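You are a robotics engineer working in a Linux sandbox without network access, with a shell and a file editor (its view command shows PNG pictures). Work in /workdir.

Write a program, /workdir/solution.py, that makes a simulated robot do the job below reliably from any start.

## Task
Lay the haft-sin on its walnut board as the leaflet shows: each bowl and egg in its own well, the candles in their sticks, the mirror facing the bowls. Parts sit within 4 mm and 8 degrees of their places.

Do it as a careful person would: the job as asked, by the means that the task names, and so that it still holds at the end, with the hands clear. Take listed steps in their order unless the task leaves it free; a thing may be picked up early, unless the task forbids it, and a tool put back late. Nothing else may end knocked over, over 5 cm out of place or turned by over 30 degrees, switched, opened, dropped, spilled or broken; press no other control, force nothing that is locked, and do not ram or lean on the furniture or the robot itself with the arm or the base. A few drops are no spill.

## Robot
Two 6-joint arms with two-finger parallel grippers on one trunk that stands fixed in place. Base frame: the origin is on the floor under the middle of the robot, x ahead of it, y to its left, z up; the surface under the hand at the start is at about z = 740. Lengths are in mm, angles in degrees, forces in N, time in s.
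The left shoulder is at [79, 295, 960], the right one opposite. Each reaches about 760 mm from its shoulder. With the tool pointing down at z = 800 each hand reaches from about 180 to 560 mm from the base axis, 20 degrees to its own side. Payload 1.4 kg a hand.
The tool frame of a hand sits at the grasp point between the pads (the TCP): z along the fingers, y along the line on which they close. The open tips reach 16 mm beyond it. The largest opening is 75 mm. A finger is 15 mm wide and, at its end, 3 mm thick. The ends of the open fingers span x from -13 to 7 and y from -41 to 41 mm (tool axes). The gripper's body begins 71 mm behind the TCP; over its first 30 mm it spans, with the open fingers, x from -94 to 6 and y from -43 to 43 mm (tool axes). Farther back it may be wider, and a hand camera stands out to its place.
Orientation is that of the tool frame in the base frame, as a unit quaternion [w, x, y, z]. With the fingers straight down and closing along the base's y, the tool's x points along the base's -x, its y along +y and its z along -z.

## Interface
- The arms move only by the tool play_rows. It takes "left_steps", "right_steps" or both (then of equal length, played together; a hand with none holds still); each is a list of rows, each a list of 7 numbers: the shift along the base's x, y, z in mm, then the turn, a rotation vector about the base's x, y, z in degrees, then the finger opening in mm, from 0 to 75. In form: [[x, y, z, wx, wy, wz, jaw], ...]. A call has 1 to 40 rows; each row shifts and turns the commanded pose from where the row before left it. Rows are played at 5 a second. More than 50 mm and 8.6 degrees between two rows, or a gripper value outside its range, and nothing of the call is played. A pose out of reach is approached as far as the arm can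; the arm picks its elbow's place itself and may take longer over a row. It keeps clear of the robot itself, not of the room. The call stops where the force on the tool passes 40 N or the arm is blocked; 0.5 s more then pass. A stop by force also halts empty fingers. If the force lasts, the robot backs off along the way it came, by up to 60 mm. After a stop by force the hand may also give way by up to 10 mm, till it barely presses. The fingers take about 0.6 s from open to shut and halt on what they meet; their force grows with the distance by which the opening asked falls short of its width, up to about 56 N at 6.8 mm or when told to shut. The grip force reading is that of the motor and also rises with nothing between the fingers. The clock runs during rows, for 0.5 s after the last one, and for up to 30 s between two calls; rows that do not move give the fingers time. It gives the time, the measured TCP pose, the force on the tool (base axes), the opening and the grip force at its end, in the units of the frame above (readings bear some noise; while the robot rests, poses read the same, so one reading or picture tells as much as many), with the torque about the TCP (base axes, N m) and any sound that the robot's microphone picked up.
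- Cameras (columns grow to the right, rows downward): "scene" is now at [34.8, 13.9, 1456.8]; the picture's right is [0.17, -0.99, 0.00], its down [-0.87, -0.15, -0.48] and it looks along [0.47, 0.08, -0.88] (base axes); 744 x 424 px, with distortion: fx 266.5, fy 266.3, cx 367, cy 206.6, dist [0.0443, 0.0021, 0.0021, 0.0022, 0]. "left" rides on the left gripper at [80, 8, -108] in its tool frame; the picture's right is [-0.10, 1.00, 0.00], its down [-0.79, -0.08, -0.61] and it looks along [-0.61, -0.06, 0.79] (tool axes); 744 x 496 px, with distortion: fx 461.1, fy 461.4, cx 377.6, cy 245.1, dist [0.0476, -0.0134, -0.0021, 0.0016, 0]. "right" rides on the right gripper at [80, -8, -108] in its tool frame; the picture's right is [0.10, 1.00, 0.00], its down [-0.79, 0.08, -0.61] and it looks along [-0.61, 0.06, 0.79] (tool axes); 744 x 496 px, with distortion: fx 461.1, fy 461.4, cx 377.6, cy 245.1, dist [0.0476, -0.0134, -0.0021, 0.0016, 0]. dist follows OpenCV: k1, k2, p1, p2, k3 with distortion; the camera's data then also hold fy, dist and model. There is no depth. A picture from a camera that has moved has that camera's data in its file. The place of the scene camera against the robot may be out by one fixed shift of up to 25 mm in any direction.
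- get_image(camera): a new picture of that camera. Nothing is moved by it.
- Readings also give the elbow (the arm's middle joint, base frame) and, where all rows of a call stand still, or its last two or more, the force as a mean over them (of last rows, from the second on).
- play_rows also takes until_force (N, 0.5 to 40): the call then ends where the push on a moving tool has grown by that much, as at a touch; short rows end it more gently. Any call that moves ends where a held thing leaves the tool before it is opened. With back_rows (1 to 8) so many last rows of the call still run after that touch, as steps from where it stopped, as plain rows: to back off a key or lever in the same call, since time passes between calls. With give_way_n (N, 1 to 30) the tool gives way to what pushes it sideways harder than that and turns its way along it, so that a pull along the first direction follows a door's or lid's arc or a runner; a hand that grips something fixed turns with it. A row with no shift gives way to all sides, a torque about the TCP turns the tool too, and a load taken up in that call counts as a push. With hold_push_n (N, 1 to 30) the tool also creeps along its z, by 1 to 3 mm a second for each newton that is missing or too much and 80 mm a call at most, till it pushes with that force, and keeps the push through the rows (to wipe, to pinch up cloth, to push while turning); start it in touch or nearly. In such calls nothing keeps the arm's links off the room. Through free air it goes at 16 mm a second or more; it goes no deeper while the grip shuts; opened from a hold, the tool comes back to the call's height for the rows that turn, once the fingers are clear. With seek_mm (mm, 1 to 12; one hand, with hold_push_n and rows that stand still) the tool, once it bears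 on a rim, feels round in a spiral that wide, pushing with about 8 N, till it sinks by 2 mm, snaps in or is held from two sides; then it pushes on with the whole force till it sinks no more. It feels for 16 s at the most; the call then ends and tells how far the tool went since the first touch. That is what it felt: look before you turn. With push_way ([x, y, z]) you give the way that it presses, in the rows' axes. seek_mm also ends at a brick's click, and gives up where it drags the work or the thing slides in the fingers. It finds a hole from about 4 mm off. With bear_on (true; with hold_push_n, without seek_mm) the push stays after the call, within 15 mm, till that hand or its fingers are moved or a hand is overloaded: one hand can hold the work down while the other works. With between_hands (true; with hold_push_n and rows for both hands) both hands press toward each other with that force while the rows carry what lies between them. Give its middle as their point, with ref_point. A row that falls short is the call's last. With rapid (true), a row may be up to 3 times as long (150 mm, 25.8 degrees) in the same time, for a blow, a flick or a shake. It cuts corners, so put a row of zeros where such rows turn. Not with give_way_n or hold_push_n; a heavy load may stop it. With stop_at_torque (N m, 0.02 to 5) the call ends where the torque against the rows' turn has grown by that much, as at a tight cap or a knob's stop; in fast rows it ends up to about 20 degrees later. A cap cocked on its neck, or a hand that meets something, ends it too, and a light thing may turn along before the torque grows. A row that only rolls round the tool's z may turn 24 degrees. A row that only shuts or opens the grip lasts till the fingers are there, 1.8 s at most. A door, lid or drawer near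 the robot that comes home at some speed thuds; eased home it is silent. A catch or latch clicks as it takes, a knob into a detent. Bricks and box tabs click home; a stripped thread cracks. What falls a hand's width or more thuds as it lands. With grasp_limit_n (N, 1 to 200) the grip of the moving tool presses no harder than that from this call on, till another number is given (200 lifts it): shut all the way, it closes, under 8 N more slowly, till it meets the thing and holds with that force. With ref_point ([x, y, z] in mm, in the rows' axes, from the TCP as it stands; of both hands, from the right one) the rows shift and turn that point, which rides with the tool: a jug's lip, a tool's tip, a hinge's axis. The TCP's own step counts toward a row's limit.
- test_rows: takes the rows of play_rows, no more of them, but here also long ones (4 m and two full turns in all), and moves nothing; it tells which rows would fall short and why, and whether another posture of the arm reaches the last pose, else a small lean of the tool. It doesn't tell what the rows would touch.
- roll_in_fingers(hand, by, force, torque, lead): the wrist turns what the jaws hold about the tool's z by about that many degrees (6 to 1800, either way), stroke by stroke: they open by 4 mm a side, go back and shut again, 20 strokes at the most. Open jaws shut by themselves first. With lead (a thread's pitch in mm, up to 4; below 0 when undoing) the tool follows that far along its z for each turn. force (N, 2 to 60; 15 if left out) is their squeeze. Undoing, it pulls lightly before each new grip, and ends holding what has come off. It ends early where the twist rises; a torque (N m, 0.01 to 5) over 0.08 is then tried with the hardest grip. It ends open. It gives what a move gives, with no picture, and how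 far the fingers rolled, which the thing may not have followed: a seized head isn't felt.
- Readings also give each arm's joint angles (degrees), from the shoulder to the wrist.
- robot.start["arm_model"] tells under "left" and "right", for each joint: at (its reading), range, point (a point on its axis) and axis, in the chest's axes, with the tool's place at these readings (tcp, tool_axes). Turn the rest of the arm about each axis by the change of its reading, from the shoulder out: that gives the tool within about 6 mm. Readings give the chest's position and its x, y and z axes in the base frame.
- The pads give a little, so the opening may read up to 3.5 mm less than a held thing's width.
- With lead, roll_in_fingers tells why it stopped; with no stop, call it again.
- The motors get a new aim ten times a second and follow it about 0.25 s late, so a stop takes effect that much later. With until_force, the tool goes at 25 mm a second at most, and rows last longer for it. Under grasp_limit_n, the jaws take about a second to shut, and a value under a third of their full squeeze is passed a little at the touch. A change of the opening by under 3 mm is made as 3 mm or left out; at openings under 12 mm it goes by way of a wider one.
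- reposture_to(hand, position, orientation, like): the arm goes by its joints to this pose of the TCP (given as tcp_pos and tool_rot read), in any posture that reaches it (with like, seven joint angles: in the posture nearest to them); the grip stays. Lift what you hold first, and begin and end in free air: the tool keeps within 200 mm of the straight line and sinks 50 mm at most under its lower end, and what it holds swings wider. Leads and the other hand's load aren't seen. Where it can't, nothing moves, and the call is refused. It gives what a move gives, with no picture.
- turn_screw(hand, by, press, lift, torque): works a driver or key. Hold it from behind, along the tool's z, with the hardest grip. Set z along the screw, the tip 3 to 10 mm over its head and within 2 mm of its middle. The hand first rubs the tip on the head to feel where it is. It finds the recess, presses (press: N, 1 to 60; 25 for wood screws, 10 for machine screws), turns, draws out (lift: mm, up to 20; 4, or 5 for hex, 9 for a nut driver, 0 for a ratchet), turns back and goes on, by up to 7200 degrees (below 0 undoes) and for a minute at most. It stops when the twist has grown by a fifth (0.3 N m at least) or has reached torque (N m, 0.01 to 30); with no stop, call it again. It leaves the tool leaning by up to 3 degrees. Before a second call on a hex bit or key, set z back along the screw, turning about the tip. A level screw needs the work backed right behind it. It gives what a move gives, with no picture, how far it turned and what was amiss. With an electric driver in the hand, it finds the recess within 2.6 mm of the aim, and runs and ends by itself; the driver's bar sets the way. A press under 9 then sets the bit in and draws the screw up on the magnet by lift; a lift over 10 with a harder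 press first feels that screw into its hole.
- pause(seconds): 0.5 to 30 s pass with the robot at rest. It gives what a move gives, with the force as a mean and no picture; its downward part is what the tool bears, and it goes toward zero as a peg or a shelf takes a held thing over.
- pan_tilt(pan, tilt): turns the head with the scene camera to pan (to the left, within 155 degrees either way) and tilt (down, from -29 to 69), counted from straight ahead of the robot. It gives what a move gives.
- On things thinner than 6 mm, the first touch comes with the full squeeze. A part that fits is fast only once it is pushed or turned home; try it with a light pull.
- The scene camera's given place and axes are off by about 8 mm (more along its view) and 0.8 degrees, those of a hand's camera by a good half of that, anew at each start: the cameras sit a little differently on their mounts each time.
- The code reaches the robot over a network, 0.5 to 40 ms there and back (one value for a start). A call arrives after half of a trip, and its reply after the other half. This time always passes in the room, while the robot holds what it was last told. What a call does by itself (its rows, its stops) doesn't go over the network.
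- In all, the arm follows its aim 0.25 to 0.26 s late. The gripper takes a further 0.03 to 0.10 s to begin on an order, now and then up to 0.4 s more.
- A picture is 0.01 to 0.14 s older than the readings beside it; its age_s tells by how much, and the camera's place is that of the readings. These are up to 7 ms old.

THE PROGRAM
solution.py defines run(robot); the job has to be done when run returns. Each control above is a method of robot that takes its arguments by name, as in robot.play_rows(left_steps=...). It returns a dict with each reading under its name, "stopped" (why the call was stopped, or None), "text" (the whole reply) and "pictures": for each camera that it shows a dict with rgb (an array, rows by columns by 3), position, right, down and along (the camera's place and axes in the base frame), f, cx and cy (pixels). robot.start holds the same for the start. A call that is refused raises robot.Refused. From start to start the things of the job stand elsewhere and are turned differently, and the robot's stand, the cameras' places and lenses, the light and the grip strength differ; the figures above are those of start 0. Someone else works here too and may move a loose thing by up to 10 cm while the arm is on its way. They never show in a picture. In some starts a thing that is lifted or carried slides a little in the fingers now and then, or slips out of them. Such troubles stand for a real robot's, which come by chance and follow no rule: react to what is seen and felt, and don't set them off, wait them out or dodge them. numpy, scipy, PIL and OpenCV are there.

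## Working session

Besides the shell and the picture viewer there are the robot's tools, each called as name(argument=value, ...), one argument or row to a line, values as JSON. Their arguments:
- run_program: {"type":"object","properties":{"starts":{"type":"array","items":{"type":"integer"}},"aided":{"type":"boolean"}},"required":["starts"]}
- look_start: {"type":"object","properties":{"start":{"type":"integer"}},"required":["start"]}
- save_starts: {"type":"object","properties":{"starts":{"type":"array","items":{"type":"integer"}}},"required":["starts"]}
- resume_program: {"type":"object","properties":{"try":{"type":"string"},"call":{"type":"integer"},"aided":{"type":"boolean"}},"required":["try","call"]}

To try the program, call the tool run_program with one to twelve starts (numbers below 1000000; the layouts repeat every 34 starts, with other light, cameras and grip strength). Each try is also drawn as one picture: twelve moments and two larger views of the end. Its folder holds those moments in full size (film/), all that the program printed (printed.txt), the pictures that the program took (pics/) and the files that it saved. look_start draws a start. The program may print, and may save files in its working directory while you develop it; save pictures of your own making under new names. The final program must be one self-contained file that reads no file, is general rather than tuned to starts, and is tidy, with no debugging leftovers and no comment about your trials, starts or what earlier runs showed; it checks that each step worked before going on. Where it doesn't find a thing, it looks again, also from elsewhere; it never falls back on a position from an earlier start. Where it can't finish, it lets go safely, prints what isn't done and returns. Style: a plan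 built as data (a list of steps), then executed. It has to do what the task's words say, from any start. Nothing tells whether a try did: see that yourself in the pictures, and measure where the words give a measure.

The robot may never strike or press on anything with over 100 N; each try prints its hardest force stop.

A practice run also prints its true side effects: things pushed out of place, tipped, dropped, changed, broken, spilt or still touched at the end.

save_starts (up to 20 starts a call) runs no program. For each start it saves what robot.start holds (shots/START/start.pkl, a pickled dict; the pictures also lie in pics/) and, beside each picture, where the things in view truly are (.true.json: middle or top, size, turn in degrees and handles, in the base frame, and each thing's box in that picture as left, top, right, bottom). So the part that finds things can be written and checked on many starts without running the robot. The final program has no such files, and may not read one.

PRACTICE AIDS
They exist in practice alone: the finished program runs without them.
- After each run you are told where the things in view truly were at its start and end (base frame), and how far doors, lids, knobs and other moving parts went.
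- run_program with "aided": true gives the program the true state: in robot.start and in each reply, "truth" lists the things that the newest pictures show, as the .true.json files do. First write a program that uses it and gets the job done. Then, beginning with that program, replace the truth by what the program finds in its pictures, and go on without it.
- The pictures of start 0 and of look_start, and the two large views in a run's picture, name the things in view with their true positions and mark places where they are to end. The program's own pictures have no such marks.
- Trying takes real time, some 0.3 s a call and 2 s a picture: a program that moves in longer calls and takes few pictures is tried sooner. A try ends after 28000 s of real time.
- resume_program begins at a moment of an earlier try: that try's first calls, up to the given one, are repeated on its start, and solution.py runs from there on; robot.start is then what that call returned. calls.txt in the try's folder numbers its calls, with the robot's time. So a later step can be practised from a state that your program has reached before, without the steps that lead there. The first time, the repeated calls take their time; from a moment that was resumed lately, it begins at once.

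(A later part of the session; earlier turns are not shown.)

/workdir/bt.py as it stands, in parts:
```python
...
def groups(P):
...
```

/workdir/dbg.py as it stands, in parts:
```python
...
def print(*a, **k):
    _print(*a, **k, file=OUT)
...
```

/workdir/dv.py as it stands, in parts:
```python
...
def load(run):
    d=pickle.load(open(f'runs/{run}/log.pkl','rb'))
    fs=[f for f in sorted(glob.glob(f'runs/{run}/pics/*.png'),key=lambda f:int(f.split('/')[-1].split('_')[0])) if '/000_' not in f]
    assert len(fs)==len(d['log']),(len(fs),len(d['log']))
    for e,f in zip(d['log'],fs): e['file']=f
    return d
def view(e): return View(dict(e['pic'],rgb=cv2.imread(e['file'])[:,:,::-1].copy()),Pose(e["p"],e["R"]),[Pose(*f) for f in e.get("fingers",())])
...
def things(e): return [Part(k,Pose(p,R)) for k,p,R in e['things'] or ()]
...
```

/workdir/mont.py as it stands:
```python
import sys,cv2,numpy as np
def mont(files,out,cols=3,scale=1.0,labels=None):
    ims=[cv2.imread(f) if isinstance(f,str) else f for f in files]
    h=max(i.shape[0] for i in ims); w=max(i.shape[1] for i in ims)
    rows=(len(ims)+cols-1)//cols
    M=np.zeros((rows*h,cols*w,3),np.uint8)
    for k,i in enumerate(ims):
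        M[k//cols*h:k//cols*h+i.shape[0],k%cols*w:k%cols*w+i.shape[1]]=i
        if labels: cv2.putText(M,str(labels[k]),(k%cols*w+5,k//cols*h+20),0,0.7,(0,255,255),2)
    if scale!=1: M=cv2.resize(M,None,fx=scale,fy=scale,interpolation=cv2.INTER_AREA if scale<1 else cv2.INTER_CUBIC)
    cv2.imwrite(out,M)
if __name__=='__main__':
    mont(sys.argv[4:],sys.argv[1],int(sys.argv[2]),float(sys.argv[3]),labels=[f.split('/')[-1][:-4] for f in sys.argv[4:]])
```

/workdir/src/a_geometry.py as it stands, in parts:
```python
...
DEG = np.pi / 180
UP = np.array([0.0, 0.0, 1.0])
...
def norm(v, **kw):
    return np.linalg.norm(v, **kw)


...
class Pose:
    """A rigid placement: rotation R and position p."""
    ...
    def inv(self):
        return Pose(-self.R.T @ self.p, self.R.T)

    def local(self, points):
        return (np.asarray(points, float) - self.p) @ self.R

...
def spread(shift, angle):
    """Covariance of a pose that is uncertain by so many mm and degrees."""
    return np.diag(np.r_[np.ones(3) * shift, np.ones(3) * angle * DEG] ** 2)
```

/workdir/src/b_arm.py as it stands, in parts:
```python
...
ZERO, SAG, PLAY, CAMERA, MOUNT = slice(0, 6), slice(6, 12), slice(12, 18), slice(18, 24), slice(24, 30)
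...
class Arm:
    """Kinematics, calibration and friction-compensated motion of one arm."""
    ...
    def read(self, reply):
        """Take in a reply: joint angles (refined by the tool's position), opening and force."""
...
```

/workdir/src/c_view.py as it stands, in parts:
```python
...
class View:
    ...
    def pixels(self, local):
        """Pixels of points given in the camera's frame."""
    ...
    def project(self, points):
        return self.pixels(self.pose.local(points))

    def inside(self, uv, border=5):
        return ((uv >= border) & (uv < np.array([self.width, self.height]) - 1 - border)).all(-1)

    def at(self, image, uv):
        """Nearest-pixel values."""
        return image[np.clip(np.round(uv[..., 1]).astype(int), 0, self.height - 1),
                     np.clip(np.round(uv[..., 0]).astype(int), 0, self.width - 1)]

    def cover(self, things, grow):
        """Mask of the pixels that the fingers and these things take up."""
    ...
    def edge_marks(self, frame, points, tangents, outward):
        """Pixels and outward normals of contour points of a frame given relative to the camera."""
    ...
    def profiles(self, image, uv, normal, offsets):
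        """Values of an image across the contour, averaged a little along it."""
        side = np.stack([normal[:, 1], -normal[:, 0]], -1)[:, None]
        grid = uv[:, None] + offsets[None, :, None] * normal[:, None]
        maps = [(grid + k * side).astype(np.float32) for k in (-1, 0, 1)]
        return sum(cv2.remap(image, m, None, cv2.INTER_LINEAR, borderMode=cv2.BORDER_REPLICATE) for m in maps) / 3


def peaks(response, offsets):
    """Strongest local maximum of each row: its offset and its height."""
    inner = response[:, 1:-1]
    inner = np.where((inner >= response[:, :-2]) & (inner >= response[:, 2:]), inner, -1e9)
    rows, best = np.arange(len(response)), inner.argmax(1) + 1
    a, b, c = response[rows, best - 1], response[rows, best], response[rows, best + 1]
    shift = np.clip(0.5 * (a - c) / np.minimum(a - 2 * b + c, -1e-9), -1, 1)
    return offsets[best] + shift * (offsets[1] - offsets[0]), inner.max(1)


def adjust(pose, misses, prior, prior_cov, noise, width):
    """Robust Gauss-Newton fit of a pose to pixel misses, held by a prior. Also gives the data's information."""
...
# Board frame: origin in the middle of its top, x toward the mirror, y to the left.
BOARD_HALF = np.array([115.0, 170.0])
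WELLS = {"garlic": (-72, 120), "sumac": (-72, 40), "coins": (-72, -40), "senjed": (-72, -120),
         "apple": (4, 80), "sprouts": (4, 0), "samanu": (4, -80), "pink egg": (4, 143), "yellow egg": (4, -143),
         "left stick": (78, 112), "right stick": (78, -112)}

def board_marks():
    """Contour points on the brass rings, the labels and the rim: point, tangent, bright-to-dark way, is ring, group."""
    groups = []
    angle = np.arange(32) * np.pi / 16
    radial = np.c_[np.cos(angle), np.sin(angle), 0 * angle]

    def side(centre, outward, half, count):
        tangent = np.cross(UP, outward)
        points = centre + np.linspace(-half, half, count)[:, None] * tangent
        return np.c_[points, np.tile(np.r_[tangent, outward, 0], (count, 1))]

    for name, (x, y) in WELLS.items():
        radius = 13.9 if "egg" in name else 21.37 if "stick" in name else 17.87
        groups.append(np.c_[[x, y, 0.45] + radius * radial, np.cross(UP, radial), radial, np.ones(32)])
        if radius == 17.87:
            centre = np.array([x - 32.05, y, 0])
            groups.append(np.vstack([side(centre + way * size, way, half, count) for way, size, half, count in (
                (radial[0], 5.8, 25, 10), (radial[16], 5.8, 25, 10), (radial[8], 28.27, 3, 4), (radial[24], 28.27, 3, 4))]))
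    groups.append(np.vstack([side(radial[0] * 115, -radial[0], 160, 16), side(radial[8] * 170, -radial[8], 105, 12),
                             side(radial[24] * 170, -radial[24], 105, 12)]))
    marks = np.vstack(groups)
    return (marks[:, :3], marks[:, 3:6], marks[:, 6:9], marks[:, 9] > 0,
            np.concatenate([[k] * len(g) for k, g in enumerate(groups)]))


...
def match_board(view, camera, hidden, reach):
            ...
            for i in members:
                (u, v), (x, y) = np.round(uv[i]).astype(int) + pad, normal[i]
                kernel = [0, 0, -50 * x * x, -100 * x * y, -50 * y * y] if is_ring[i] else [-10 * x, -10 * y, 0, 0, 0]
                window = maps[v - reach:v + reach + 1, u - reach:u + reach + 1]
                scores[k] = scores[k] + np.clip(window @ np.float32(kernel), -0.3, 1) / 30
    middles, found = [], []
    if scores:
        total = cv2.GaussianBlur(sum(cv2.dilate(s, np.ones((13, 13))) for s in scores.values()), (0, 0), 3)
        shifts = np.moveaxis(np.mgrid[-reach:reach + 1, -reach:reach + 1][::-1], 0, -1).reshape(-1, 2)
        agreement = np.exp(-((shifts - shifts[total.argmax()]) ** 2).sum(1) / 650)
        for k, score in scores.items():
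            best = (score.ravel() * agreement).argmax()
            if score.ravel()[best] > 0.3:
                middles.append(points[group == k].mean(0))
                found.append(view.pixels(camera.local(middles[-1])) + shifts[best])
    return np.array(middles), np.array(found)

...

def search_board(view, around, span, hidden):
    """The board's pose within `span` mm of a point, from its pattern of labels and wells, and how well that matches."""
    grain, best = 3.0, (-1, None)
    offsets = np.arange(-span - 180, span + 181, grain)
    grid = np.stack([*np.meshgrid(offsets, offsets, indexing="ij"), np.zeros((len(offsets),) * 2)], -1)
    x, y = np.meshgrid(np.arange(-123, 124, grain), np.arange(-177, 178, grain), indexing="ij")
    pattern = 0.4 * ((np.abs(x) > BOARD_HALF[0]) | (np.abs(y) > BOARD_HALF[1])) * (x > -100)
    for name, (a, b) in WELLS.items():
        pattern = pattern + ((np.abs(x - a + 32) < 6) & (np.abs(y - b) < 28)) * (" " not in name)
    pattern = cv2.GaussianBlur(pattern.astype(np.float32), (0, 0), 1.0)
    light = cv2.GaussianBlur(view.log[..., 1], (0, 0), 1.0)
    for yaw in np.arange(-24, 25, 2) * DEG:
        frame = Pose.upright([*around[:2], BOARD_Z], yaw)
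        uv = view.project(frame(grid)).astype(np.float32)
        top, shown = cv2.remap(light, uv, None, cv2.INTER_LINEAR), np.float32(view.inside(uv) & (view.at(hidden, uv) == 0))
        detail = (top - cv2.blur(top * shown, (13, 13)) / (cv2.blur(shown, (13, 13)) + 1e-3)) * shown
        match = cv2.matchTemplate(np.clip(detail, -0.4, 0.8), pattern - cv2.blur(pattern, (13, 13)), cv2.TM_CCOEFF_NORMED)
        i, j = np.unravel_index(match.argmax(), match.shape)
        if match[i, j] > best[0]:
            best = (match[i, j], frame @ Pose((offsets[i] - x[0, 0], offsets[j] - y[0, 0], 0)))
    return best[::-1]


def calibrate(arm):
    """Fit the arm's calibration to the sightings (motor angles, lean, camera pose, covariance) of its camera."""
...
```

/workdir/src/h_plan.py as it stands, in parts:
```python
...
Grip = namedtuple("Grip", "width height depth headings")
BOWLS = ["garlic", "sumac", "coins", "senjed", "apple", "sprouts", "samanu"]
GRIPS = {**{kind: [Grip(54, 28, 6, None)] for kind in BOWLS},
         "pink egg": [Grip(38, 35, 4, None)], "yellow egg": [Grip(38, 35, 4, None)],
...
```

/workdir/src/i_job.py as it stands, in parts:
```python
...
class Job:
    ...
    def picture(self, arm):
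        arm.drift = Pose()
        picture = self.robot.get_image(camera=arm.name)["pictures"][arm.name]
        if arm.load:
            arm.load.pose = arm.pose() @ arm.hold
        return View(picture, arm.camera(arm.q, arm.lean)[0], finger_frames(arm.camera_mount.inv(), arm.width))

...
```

View /workdir/v/m.png

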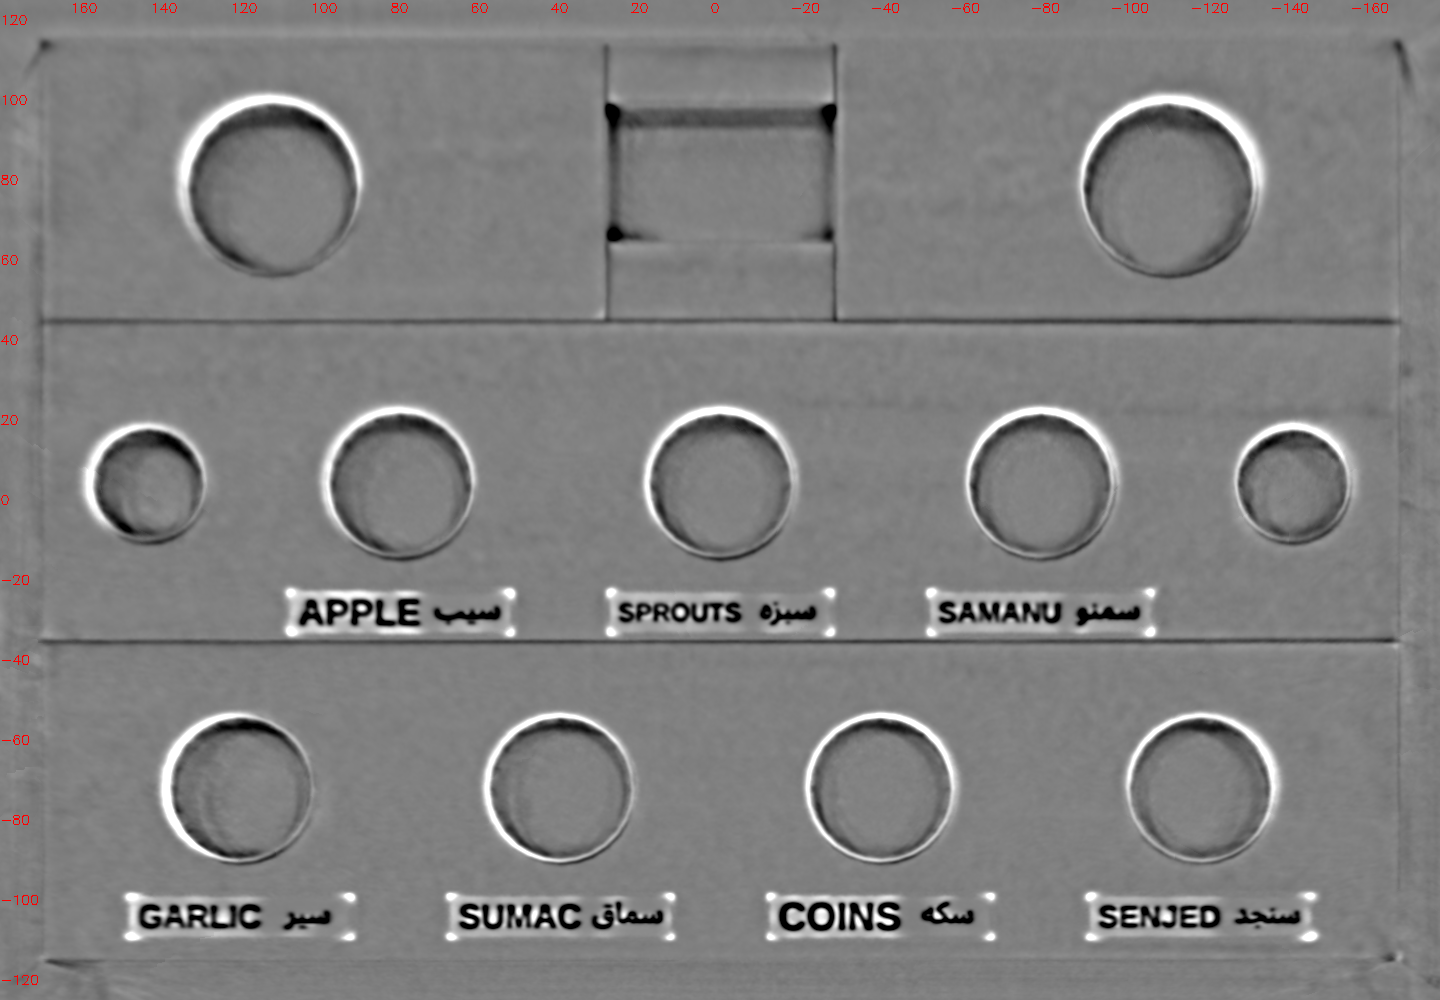

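```bash
cd /workdir; python3 - <<'E'
p='/workdir/src/c_view.py';s=open(p).read()
a=s.index('def board_marks');b=s.index('def search_board')
s=s[:a]+'''RING, LABEL, SEAM, RIM = range(4)


def board_marks():
    """Contour points on the brass rings, labels, seams and rim: point, tangent, bright-to-dark way, type, group."""
    def line(centre, way, half, kind, spacing=5):
        tangent = np.cross(UP, way)
        points = centre + np.linspace(-half, half, int(2 * half / spacing) + 1)[:, None] * tangent
        return np.c_[points, np.tile(np.r_[tangent, way, kind], (len(points), 1))]

    groups, (ahead, left, _) = [], np.eye(3)
    angle = np.arange(40) * np.pi / 20
    radial = np.c_[np.cos(angle), np.sin(angle), 0 * angle]
    for name, (x, y) in WELLS.items():
        radius = 13.9 if "egg" in name else 21.37 if "stick" in name else 17.87
        groups.append(np.c_[[x, y, 0.45] + radius * radial, np.cross(UP, radial), radial, np.full(40, RING)])
        if name in BOWLS:
            groups.append(np.vstack([line([x - 32.05, y, 0] + sign * way * size, sign * way, half, LABEL, spacing)
                                     for way, size, half, spacing in ((ahead, 5.8, 25, 5), (left, 28.27, 3, 2))
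                                     for sign in (1, -1)]))
    rest = [line([45, 0, -0.25], ahead, 165, SEAM), line([99, 0, 0], -ahead, 25, LABEL, 3)]
    for sign in (1, -1):
        rest += [line([x, sign * 28.5, -0.25], left, 6, SEAM, 1.5) for x in (55, 107)]
        rest += [line([-35, sign * 140, -0.25], ahead, 25, SEAM), line([-35, sign * 40, -0.25], ahead, 7, SEAM)]
        rest += [line(sign * ahead * 115, -sign * ahead, 165, RIM, 6), line(sign * left * 170, -sign * left, 110, RIM, 6)]
    groups.append(np.vstack(rest))
    marks = np.vstack(groups)
    return (*np.split(marks[:, :9], 3, axis=1), marks[:, 9], np.concatenate([[k] * len(g) for k, g in enumerate(groups)]))


MARKS = board_marks()


def match_board(view, camera, hidden, reach):
    """Match each ring and label within `reach` pixels: their middles on the board and in the picture."""
    points, tangents, darker, kinds, group = MARKS
    smooth = cv2.GaussianBlur(view.log[..., 1], (0, 0), 1.5)
    gx, gy = (cv2.Sobel(smooth, cv2.CV_32F, *d) / 8 for d in ((1, 0), (0, 1)))
    maps = [gx, gy] + [cv2.Sobel(g, cv2.CV_32F, *d) / 8 for g, d in ((gx, (1, 0)), (gx, (0, 1)), (gy, (0, 1)))]
    pad = reach + 31
    maps = np.pad(np.stack(maps, -1) * (1 - hidden)[..., None], ((pad, pad), (pad, pad), (0, 0)))
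    uv, normal = view.edge_marks(camera.inv(), points, tangents, darker)
    near, scores = view.inside(uv, -30), {}
    for k in range(group.max()):
        members = np.nonzero((group == k) & near)[0]
        if len(members) > 12:
            scores[k] = 0
            for i in members:
                (u, v), (x, y) = np.round(uv[i]).astype(int) + pad, normal[i]
                kernel = [0, 0, -50 * x * x, -100 * x * y, -50 * y * y] if kinds[i] == RING else [-10 * x, -10 * y, 0, 0, 0]
                window = maps[v - reach:v + reach + 1, u - reach:u + reach + 1]
                scores[k] = scores[k] + np.clip(window @ np.float32(kernel), -0.3, 1) / (group == k).sum()
    middles, found = [], []
    if scores:
        total = cv2.GaussianBlur(sum(cv2.dilate(s, np.ones((13, 13))) for s in scores.values()), (0, 0), 3)
        shifts = square(reach)
        agreement = np.exp(-((shifts - shifts[total.argmax()]) ** 2).sum(1) / 650)
        for k, score in scores.items():
            best = (score.ravel() * agreement).argmax()
            if score.ravel()[best] > 0.3:
                middles.append(points[group == k].mean(0))
                found.append(view.pixels(camera.local(middles[-1])) + shifts[best])
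    return np.array(middles), np.array(found)


def track_board(view, prior, prior_cov, hidden, rough=False):
    """The camera's pose in the board's frame, its information and the number of marks that fit; None if too few do."""
    points, tangents, darker, kinds, _ = MARKS
    camera = prior
    for reach in (50, 14) if rough else ():
        middles, found = match_board(view, camera, hidden, reach)
        if len(middles) < 3:
            return None
        camera, _ = adjust(camera, lambda c: (view.pixels(c.local(middles)) - found).ravel(), prior, prior_cov, 2, 2)
    side_shows = (kinds == RIM) & (((camera.p - points) * darker).sum(1) < 0)
    darker = np.where(side_shows[:, None], -darker, darker)
    green = np.ascontiguousarray(view.log[..., 1])
    for reach in (6, 3, 2) if rough else (14, 7, 3, 2):
        uv, normal = view.edge_marks(camera.inv(), points, tangents, darker)
        offsets = np.arange(-reach - 5, reach + 5.1, 0.5)
        profile = view.profiles(green, uv, normal, offsets)
        ridge, step = -200 * gaussian_filter1d(profile, 2.4, order=2), -33 * gaussian_filter1d(profile, 1.6, order=1)
        response = np.choose(kinds.astype(int)[:, None], [ridge, step, -1.5 * (ridge + np.abs(step)), step])
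        shift, strength = peaks(response[:, 9:-9], offsets[9:-9])
        visible = view.inside(uv, 4) & (view.at(hidden, uv) == 0)
        good = visible & (strength > 0.6)
        if good.sum() < 20:
            return None
        found = (uv + normal * shift[:, None])[good]

        def misses(c):
            return ((view.pixels(c.local(points[good])) - found) * normal[good]).sum(1)

        camera, information = adjust(camera, misses, prior, prior_cov, 1.0, max(0.5, reach / 5))
    fitting = (np.abs(misses(camera)) < 0.8).sum()
    return (camera, information, fitting) if fitting > max(20, 0.4 * visible.sum()) else None


'''+s[b:]
s=s.replace('(" " not in name)','(name in BOWLS)')
s=s.replace('''BOARD_HALF = np.array([115.0, 170.0])
''','''BOARD_HALF = np.array([115.0, 170.0])
BOWLS = ["garlic", "sumac", "coins", "senjed", "apple", "sprouts", "samanu"]
''')
s=s.replace('''def peaks(''','''def square(reach):
    """All whole pixel shifts up to this reach, row by row."""
    return np.moveaxis(np.mgrid[-reach:reach + 1, -reach:reach + 1][::-1], 0, -1).reshape(-1, 2)


def peaks(''')
open(p,'w').write(s)
p='/workdir/src/h_plan.py';s=open(p).read()
s=s.replace('BOWLS = ["garlic", "sumac", "coins", "senjed", "apple", "sprouts", "samanu"]\n','');open(p,'w').write(s)
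p='/workdir/src/e_fit.py';s=open(p).read()
s=s.replace('np.moveaxis(np.mgrid[-reach:reach + 1, -reach:reach + 1][::-1], 0, -1).reshape(-1, 2)','square(reach)');open(p,'w').write(s)
E
cat > t.py <<'E'
from dv import *
out=[]
for run in('008_start33','008_start2'):
    L=load(run)['log']
    for i,e in enumerate(L):
        if i==0: continue
        v=view(e);B=Pose(*e['board']);hid=v.cover(things(e),4)
        o=track_board(v,B.inv()@v.pose,spread(2,.4),hid)
        uv=v.project(B(MARKS[0]));nv=(v.inside(uv,4)&(v.at(hid,uv)==0)).sum()
        if o:
            d=B@o[0]-v.pose;sd=np.sqrt(np.diag(np.linalg.inv(o[1]+np.linalg.inv(spread(30,5)))))
            if not e['tracked'] or norm(d[:3])>.6: print(i,e['tag'],e['tracked'],d[:3].round(1),(d[3:]/DEG).round(2),o[2],nv,sd[:3].round(1))
            out.append((run,i,e['cam'],e['tag'],e['q'],e['lean'],(B@o[0]).p,(B@o[0]).R,o[1]))
        elif nv>15: print(i,e['tag'],'FAIL',nv)
pickle.dump(out,open('trk.pkl','wb'))
E
python3 t.py
```

```text
7 at True [-0.7  0.2 -0.7] [-0.02 -0.18 -0.06] 330 473 [0.7 0.8 1.1]
8 at True [-0.5  0.2  0.3] [-0.   -0.05  0.01] 173 222 [0.8 1.  1.1]
9 at True [ 0.2 -1.5 -0.9] [-0.01 -0.02  0.13] 173 256 [1.3 1.6 1.7]
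16 at True [-0.7  0.3 -0.7] [ 0.02 -0.09 -0.08] 364 474 [0.7 0.8 1. ]
17 at True [-1.1  0.6 -0.1] [-0.08 -0.15 -0.09] 200 222 [0.8 0.9 1.1]
18 at True [-1.3  1.3 -0.5] [-0.05 -0.13 -0.18] 168 221 [1.3 1.5 1.8]
20 grip stick True [-0.1  0.8 -0.5] [-0.03 -0.1  -0.15] 170 234 [0.3 0.5 0.5]
21 hover left stick True [-0.3 -0.3 -0.6] [ 0.19 -0.18  0.06] 80 96 [0.7 0.6 0.4]
22 seated left stick False [-0.8 -0.3  0.1] [ 0.17 -0.26  0.13] 74 107 [0.5 0.5 0.4]
23 left left stick False [-0.3 -0.9 -1.9] [0.08 0.09 0.1 ] 72 55 [1.8 1.6 1. ]
26 hover right stick True [-0.7  0.6  0. ] [-0.17 -0.24 -0.03] 179 202 [0.4 0.4 0.3]
29 pre foot False [-0.7  0.2  0.2] [-0.03 -0.09 -0.04] 54 60 [2.1 3.9 2.9]
30 grip foot FAIL 19
31 hover foot False [-3.3 -0.2  0.8] [-0.03  0.09  0.2 ] 127 106 [0.2 0.3 0.3]
32 stuck foot False [-3.  -1.2  1.7] [0.07 0.03 0.19] 117 102 [0.2 0.3 0.3]
33 hover foot False [-2.2 -0.9 -0.9] [-0.06  0.25  0.17] 122 105 [0.2 0.3 0.3]
34 stuck foot False [-2.7 -1.5  1.6] [-0.14  0.04  0.1 ] 112 104 [0.2 0.3 0.3]
35 hover foot False [-2.1 -1.2 -1.2] [-0.15  0.17  0.14] 117 104 [0.2 0.3 0.3]
36 stuck foot False [-3.  -1.8  1.7] [-0.12  0.04  0.08] 111 103 [0.2 0.3 0.3]
37 hover foot False [-2.  -1.3 -0.7] [-0.13  0.01  0.07] 108 96 [0.3 0.4 0.4]
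38 stuck foot False [-2.6 -2.   2. ] [-0.17 -0.    0.02] 110 102 [0.2 0.3 0.3]
39 hover foot False [-1.9 -1.7 -0.4] [-0.18  0.    0.04] 106 97 [0.3 0.4 0.3]
40 stuck foot False [-2.9 -2.5  1.7] [-0.17  0.    0.06] 110 101 [0.2 0.3 0.3]
41 hover foot False [-1.9 -1.8 -0.3] [-0.18 -0.04  0.05] 109 94 [0.3 0.4 0.4]
42 stuck foot False [-3.  -1.8  2. ] [0.01 0.02 0.07] 113 99 [0.2 0.3 0.3]
43 seated foot False [-2.  -1.4 -0.4] [-0.07  0.14  0.01] 114 101 [0.3 0.4 0.3]
44 left foot False [-2.7 -1.5 -2.2] [-0.13  0.2  -0.11] 162 126 [0.5 0.4 0.5]
45 pre candle False [-0.4  0.3  0.5] [ 0.01 -0.18 -0.11] 54 63 [0.9 1.  1.6]
46 grip candle False [ 0.1 -0.3  0.1] [ 0.   -0.06 -0.02] 36 36 [1.4 8.2 4.9]
48 seated left candle False [-0.9 -1.6  0.8] [ 0.09 -0.02  0.  ] 30 28 [5.4 2.6 1.8]
52 hover right candle False [-0.3 -0.3  1.6] [ 0.21 -0.05  0.14] 120 127 [0.9 1.1 0.9]
53 stuck right candle True [-0.5 -0.5  0.3] [ 0.06 -0.08  0.04] 131 133 [0.6 0.7 0.6]
55 seated right candle False [-0.7 -1.1  0.3] [ 0.09 -0.23  0.06] 131 133 [0.5 0.6 0.5]
57 pre mirror FAIL 16
59 hover mirror False [-1.3 -0.4  0.2] [-0.12 -0.09 -0.01] 52 46 [2.2 1.2 1.9]
60 stuck mirror False [1.6 0.2 1.6] [ 0.11 -0.34 -0.08] 35 48 [23.5 14.3 24. ]
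61 hover mirror False [-0.8 -0.5 -0.5] [-0.08 -0.04  0.02] 58 48 [2.1 1.3 1.8]
62 seated mirror False [-1.6 -1.1  1.3] [-0.22 -0.16 -0.06] 73 70 [0.5 0.6 0.7]
63 left mirror False [-0.7 -0.5 -0.6] [-0.06  0.09  0.02] 64 48 [1.6 0.8 1.2]
8 at True [-0.2  0.8  0.1] [-0.09 -0.02 -0.04] 119 151 [1.  1.9 2.5]
9 at True [-0.1 -0.9 -0.5] [-0.02 -0.02  0.12] 133 187 [1.3 1.7 2. ]
10 at True [-0.9  0.2  0.1] [-0.03 -0.09 -0.07] 598 840 [0.5 0.7 0.6]
16 at True [-0.5  0.3 -0.9] [ 0.02 -0.11 -0.02] 417 556 [0.6 0.4 0.8]
17 at True [-0.6  1.  -0.6] [-0.09 -0.13 -0.1 ] 245 283 [0.7 0.7 0.9]
18 at True [-0.4  0.8 -0.8] [ 0.03 -0.06 -0.05] 271 393 [0.8 0.8 1.3]
19 pre stick FAIL 16
21 hover left stick False [ 0.7  1.  -1.9] [-0.04 -0.5   0.  ] 76 106 [0.7 1.9 0.6]
22 seated left stick False [ 0.7  0.2 -1.9] [-0.03 -0.49  0.03] 83 117 [0.4 0.9 0.3]
23 left left stick False [-0.1  1.3 -2. ] [-0.12 -0.3  -0.24] 94 118 [0.7 0.8 0.7]
24 pre stick False [0.1 0.  0.6] [ 0.14 -0.13 -0.01] 32 30 [6.6 5.9 6.7]
26 hover right stick False [-0.2 -0.7  1.8] [0.08 0.14 0.05] 124 164 [0.4 0.4 0.4]
27 stuck right stick False [ 0.  -0.4  2.9] [0.08 0.11 0.07] 115 161 [0.5 0.5 0.7]
28 hover right stick False [-0.4 -0.6  0.6] [-0.07  0.46  0.06] 117 157 [0.4 0.5 0.5]
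29 stuck right stick False [-0.4 -0.6  2.1] [0.04 0.02 0.07] 124 162 [0.3 0.4 0.3]
30 hover right stick False [-0.4 -0.9 -0.6] [-0.    0.32  0.13] 129 163 [0.3 0.4 0.3]
31 seated right stick True [-0.1 -0.7  0.7] [0.   0.14 0.01] 138 174 [0.3 0.3 0.2]
33 pre foot False [-0.5  0.2  0.3] [ 0.09 -0.07 -0.08] 50 53 [2.5 4.5 2.9]
34 grip foot FAIL 16
40 hover foot False [-0.   1.3  0.4] [-0.04  0.01  0.01] 92 116 [0.2 0.5 0.3]
41 stuck foot False [-0.2  0.5  0.6] [-0.02 -0.17 -0.23] 93 116 [0.1 0.3 0.2]
42 hover foot False [-0.7  0.5 -0.9] [ 0.08  0.05 -0.1 ] 95 113 [0.1 0.4 0.2]
```

```bash
cd /workdir; cat > t.py <<'E'
from dv import *
out=pickle.load(open('trk.pkl','rb'));d=load('008_start33');L=d['log']
class Rb: start=pickle.load(open('shots/33/start.pkl','rb'))
a=Arm(Rb,'right');S=[]
for run,i,cam,tag,q,lean,p,R,I in out:
    if run=='008_start33' and cam=='right':
        Q=np.kron(np.eye(2),L[i]['board'][1]);S.append((i,tag,(q,lean,Pose(p,R),Q@np.linalg.inv(I+np.linalg.inv(spread(30,5)))@Q.T)))
for i,t,s in S:
    if 'stuck' not in t and 'seated' not in t: a.sightings.append(s);calibrate(a)
print(a.cal[ZERO]/DEG,a.cal[SAG]/DEG,a.cal[PLAY]/DEG,a.cal[CAMERA],a.cal[MOUNT],sep='\n')
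play=[(c,np.delete(r['right_joint angles'],2)) for c,n,k,r in d['play']]
for i,t,(q,lean,P,C) in S:
    cam,sl=a.camera(q,0*lean);J=sl[:,:6];W=np.linalg.inv(C);H=np.linalg.inv(J.T@W@J+np.eye(6)/(.25*DEG)**2);dq=H@J.T@W@(P-cam)
    if i>9 and np.sqrt(H[0,0])<.1*DEG: print(i,t[:11].ljust(11),(dq/DEG).round(2),lean.round(1),(P-a.camera(q,lean)[0])[:3].round(1),[float(x[0]) for c,x in play if L[i]['call']-9<c<L[i]['call']] if 30<i<45 else '')
E
python3 t.py
```

```text
[ 0.79  0.54  0.22  3.61  1.17 -2.71]
[0.   0.04 0.1  0.34 0.36 0.  ]
[-0.16 -0.09 -0.05 -0.01 -0.15 -0.07]
[-0.07  1.37  0.96  0.01 -0.01 -0.  ]
[23.33 12.68 -1.21  0.   -0.02  0.  ]
10 at          [-0.17 -0.04  0.05 -0.12 -0.17 -0.06] [ 1.  1. -1.  1.  1.  1.] [ 0.2 -0.1 -0.7] 
11 at          [ 0.17 -0.1   0.01  0.06  0.15  0.04] [-1. -1.  1. -1. -1. -1.] [-0.4 -0.2  0.8] 
12 at          [ 0.22  0.04 -0.05 -0.33 -0.19 -0.05] [-1.  1. -1.  1.  1.  1.] [ 0.7  0.8 -1.1] 
13 at          [-0.19  0.08 -0.02 -0.02  0.16  0.08] [ 1. -1.  1. -1. -1. -1.] [-0.  -0.1 -0.1] 
14 at          [ 0.13 -0.07 -0.01  0.09  0.16  0.05] [-1.  1. -1.  1. -1. -1.] [-0.  -0.2  0.3] 
15 at          [-0.21 -0.09 -0.04  0.09 -0.17 -0.12] [ 1.  1.  1. -1.  1.  1.] [ 0.1 -0.5  0.1] 
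19 pre stick   [-0.02  0.16 -0.04 -0.19  0.01  0.13] [ 1. -1.  1. -1.  1.  1.] [ 0.4  0.9 -0.7] 
20 grip stick  [ 0.09  0.18 -0.1  -0.05  0.18  0.15] [ 0.4  0.6  0.4 -0.   0.5  0.5] [ 0.2  1.2 -0.9] 
21 hover left  [-0.15 -0.1   0.05 -0.07 -0.03 -0.15] [ 1.  1. -1.  1.  1.  1.] [ 0.4 -0.7 -0.3] 
22 seated left [ 0.16 -0.24  0.07  0.03 -0.03 -0.13] [-0.7  1.   1.  -1.   0.1  0.5] [-0.4 -0.4  0.5] 
23 left left s [ 0.02  0.07  0.04 -0.03 -0.04 -0.04] [-0.2 -1.   1.   1.   0.1  0.5] [ 0.2 -1.  -0.6] 
26 hover right [ 0.11 -0.14  0.07 -0.07 -0.02  0.  ] [ 1.  1. -1.  1.  1.  1.] [-0.7  1.6  0.1] 
27 seated righ [ 0.18 -0.32  0.06  0.12 -0.02 -0.03] [-0.7  1.   0.9 -1.   0.4  1. ] [-0.7  0.2  1.2] 
28 left right  [ 0.01  0.17  0.01 -0.05 -0.08  0.03] [-0.4 -1.  -1.   1.   0.5  0.5] [ 0.5 -0.1 -0.4] 
31 hover foot  [-0.   -0.25  0.19  0.15 -0.26 -0.05] [ 1.  1. -1.  1.  1.  1.] [-1.6  0.3  1. ] [-5.2, -5.4, -5.1, -5.1, -5.0, -5.0, 33.2]
32 stuck foot  [ 0.05 -0.43  0.26  0.23 -0.16  0.01] [-0.   0.6 -0.1 -0.5 -0.4 -1. ] [-1.5 -0.5  2.2] [33.0, 33.0, 33.0, 32.9, 32.9, 32.9, 32.9, 33.0]
33 hover foot  [-0.02  0.1   0.06 -0.01 -0.08 -0.03] [ 0.2 -1.  -0.2  1.  -1.  -1. ] [-0.4 -0.1 -0. ] [33.0, 32.9, 32.9, 32.9, 32.9, 33.0, 33.0]
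34 stuck foot  [-0.15 -0.37  0.2   0.28  0.02 -0.03] [ 0.9 -0.3  1.  -1.  -0.5 -0.5] [-1.  -0.9  2.4] [33.2, 33.2, 33.2, 33.2, 33.2, 33.2, 33.2, 33.2]
35 hover foot  [-0.06  0.09  0.11 -0.03 -0.09 -0.06] [ 0.4 -1.  -0.1  1.   0.  -0.5] [-0.4 -0.4 -0.3] [33.2, 33.2, 33.2, 33.2, 33.2, 33.2, 33.1]
36 stuck foot  [-0.15 -0.48  0.35  0.33 -0.13  0.  ] [ 0.8  1.  -0.2 -1.   0.6 -0.5] [-1.5 -1.3  2.1] [32.6, 32.7, 32.8, 32.8, 33.0, 33.0, 33.0, 33.0]
37 hover foot  [-0.16 -0.    0.16  0.01 -0.11 -0.02] [ 0.8 -1.  -1.   1.   0.6 -0.5] [-0.3 -0.7  0.2] [32.8, 32.8, 33.0, 33.0, 33.0, 33.0, 33.0]
38 stuck foot  [-0.2  -0.46  0.28  0.34 -0.07 -0.01] [ 0.8 -0.1  0.3 -0.7  0.6 -0.5] [-0.9 -1.4  2.7] [32.6, 32.7, 32.8, 32.7, 32.9, 33.0, 33.0, 33.0]
39 hover foot  [-0.16 -0.04  0.17  0.05 -0.05 -0.05] [ 0.5 -1.  -1.   1.   0.5 -0.5] [-0.1 -1.1  0.4] [32.8, 32.7, 32.9, 33.0, 33.0, 33.0, 32.9]
40 stuck foot  [-0.27 -0.48  0.36  0.32  0.04 -0.06] [ 1.  -0.6  1.  -1.  -0.5 -0.5] [-1.2 -1.9  2.7] [32.6, 32.7, 32.7, 32.8, 32.8, 32.8, 32.8, 32.8]
41 hover foot  [-0.19 -0.07  0.18  0.05  0.01 -0.06] [ 0.6 -1.  -1.   1.   0.  -0.5] [-0.2 -1.1  0.5] [32.7, 32.8, 32.8, 32.8, 32.8, 32.8, 32.7]
42 stuck foot  [ 0.09 -0.49  0.3   0.29 -0.17 -0.04] [-0.7 -0.2  1.  -1.   0.1 -0. ] [-1.4 -1.1  2.8] [32.3, 32.3, 32.3, 32.3, 32.3, 32.4, 32.4, 32.4]
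43 seated foot [-0.04  0.    0.16  0.04 -0.1   0.  ] [-0.2 -1.  -1.   1.  -0.4 -0.6] [-0.2 -0.7  0.4] [32.3, 32.3, 32.3, 32.4, 32.4, 32.4, 32.5]
44 left foot   [-0.27  0.16  0.27  0.03 -0.15 -0.02] [ 1.  -1.  -1.   1.  -0.4  0.9] [-0.9 -1.  -1.5] [32.4, 32.4, 32.5, 32.6, 32.5, 32.8]
45 pre candle  [ 0.15 -0.04 -0.02 -0.02 -0.    0.05] [-1. -1.  1. -1. -1. -1.] [-0.5  0.9  0.8] 
46 grip candle [-0.14  0.    0.01  0.04  0.07  0.04] [ 0.9  0.5 -0.9 -0.9 -0.5 -0.5] [-0.1 -0.   0.3] 
48 seated left [-0.16 -0.22  0.02  0.16  0.07 -0.1 ] [ 0.9  1.   1.  -1.   0.1  1. ] [-0.3 -1.8  1.3] 
52 hover right [-0.04 -0.21 -0.    0.12 -0.13 -0.01] [ 1. -1. -1.  1.  1.  1.] [ 0.  -0.1  2. ] 
53 stuck right [-0.23 -0.35  0.03  0.13  0.02 -0.06] [ 1.   1.   1.  -1.  -0.5  0.5] [-0.5 -0.8  1.2] 
54 hover right [-0.16  0.12  0.04 -0.03  0.06  0.01] [ 0.7 -1.  -0.7  1.  -0.1  0.5] [ 0.2 -0.3 -0.3] 
55 seated righ [-0.18 -0.3   0.07  0.03 -0.06 -0.05] [ 0.8  1.   1.  -1.   0.8  0. ] [-0.3 -0.9  0.5] 
56 left right  [ 0.11  0.09  0.06 -0.01 -0.08  0.08] [-0.8 -1.  -1.   1.   0.9 -0.5] [-0.2 -0.  -0.2] 
59 hover mirro [-0.13 -0.12  0.01  0.07 -0.    0.  ] [ 1.  1. -1.  1.  1.  1.] [ 0.  -0.2  0.4] 
60 stuck mirro [-0.16 -0.27 -0.23 -0.09  0.18 -0.14] [ 0.5 -0.9  0.9 -0.5 -1.   1. ] [3.  0.6 2.4] 
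61 hover mirro [-0.13  0.1   0.02 -0.05  0.02 -0.03] [ 0.9 -1.  -1.   1.   0.5  1. ] [ 0.5 -0.2  0. ] 
62 seated mirr [-0.21 -0.37  0.04  0.24  0.19 -0.06] [ 1.   0.7  1.  -1.  -0.5  0.5] [-0.3 -0.8  1.9] 
63 left mirror [-0.16  0.15  0.06 -0.09 -0.11 -0.02] [ 1.  -1.  -1.   1.   0.9  1. ] [ 0.7 -0.3 -0.2] 
```

```bash
cd /workdir; python3 - <<'E'
import pickle,numpy as np
np.set_printoptions(precision=1,suppress=True,linewidth=200)
d=pickle.load(open('runs/008_start0/log.pkl','rb'))
for c,n,k,r in d['play']:
    if 43<=c<=54: print(c,len(k['left_steps']),np.sum(k['left_steps'],0)[:6],r['left_joint angles'],r['left_tcp_pos'],r['left_wrist_force'],r['time_s'])
    if c>=78: print(c,len(k['right_steps']),np.sum(k['right_steps'],0)[:6],r['right_tcp_pos'],r['right_gripper_width'],r['right_finger_force'],r['time_s'])
print(d['play'][-1][3]['text'][:300]); print([k for k in d['play'][-1][3]])
E
sed -n 1,12p runs/008_start0/printed.txt
```

```text
43 1 [0. 0. 0. 0. 0. 0.] [53.0, 52.3, 0.0, 54.4, 50.2, 89.0, 3.6] [377.2, -130.2, 870.2] [2.0, -1.3, 2.4] 91.7
45 7 [ 25.1 -25.2 -49.6  -2.6  -0.7  -1.2] [52.7, 61.6, 0.0, 49.4, 45.0, 88.8, 3.2] [394.7, -149.4, 816.4] [-4.6, 7.4, 0.1] 93.7
46 2 [ -3.9  10.3 -17.1   1.8   1.2   0.3] [52.7, 61.9, 0.0, 50.2, 44.2, 88.8, 3.2] [394.0, -148.1, 810.6] [1.2, -1.5, 1.5] 94.6
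47 3 [ 13.9 -15.4  48.9  -5.   -3.9   0. ] [52.6, 61.4, 0.0, 48.7, 43.5, 88.8, 3.1] [402.1, -156.1, 824.4] [-1.6, 0.4, -1.2] 95.8
48 5 [-17.7  21.3 -47.6   6.4   4.9   0.1] [52.6, 61.9, 0.0, 50.1, 43.9, 88.7, 3.0] [395.9, -149.0, 811.7] [-1.3, -2.0, 1.2] 97.4
49 3 [ 13.2 -20.2  42.2  -6.2  -3.6   1.1] [52.5, 61.5, 0.0, 50.3, 42.8, 88.8, 3.1] [399.1, -152.1, 815.2] [4.4, -6.2, -0.5] 98.5
50 2 [-11.4  12.7 -34.3   4.2   3.4  -0.1] [52.6, 61.4, 0.0, 52.2, 42.3, 88.5, 3.2] [393.6, -147.2, 805.7] [2.1, -2.4, -0.1] 99.4
51 2 [-1.3 -0.1  2.7 -0.2 -1.1 -0.5] [52.7, 61.5, 0.0, 54.5, 42.1, 88.7, 3.2] [386.7, -139.0, 793.2] [2.0, -1.3, 0.3] 100.3
52 3 [0. 0. 0. 0. 0. 0.] [52.7, 61.5, 0.0, 54.6, 42.0, 88.7, 3.2] [386.8, -139.5, 793.3] [1.1, -1.5, -0.3] 102.2
54 5 [-5.   5.6 37.   0.6 -0.1 -0.2] [52.8, 60.9, 0.0, 51.7, 47.8, 88.7, 3.1] [381.2, -132.8, 808.1] [-0.1, -1.5, -3.3] 103.8
78 2 [ 9.8 -0.4  6.  -0.6 -2.3  0.4] [394.1, -295.9, 802.6] 47.1 0.1 137.5
79 3 [0. 0. 0. 0. 0. 0.] [394.1, -295.9, 802.6] 26.7 34.5 139.5
81 5 [ 7.6 -0.3 43.2 -0.2 -1.9  0.1] [394.6, -295.5, 831.6] 1.8 0.0 141.5
time_s: 141.5
left_tcp_pos: [207.0, 497.6, 996.8]
left_tool_rot: [0.113, -0.371, 0.921, 0.042]
left_wrist_force: [1.9, 1.2, 1.5]
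left_moment: [0.03, 0.01, 0.04]
left_gripper_width: 74.4
left_finger_force: 0.0
left_joint angles: [-53.5, -8.6, 0.0, 107.9, 67.2, 87.3, -9.4]
left_elbow: [48.0, 284.1, 12
['stopped', 'text', 'time_s', 'left_tcp_pos', 'left_tool_rot', 'left_wrist_force', 'left_moment', 'left_gripper_width', 'left_finger_force', 'left_joint angles', 'left_elbow', 'right_tcp_pos', 'right_tool_rot', 'right_wrist_force', 'right_moment', 'right_gripper_width', 'right_finger_force', 'right_joint angles', 'right_elbow', "right joints allow a turn about the tool's z of", 'chest position', 'chest axes', 'head pan, tilt', 'stopped in row 5 (right hand)']
board [441. 108. 762.] 0.0 0.658125
search left 0.52479327 [-27. -39.   0.]
#1 c5 at [31.3 14.9  0.1] [3.3 0.7 0.9] 373.0
#2 c7 at [ 2.6 -5.   3. ] [-0.   0.3 -0.2] 225.0
#3 c9 at [ 4.4 -3.2  0.9] [-0.1  0.   0.1] 374.0
#4 c11 at [ 0.7  1.6 -1.3] [-0.   0.2 -0.2] 392.0
#5 c13 at [ 0.3 -0.1 -0.2] [-0.2  0.3  0.1] 377.0
#6 c15 at [-0.3  0.2  0.1] [-0.   0.1 -0. ] 303.0
#7 c17 at [ 0.4  0.6 -0.3] [ 0.2 -0.  -0. ] 136.0
#8 c19 at [-0.7 -0.2 -0.3] [-0.   0.1 -0. ] 34.0
#9 c21 at [-0.3  0.1  0.1] [-0.  -0.   0.1] 50.0
search right 0.35501537 [-28.4 -41.   -0. ]
```

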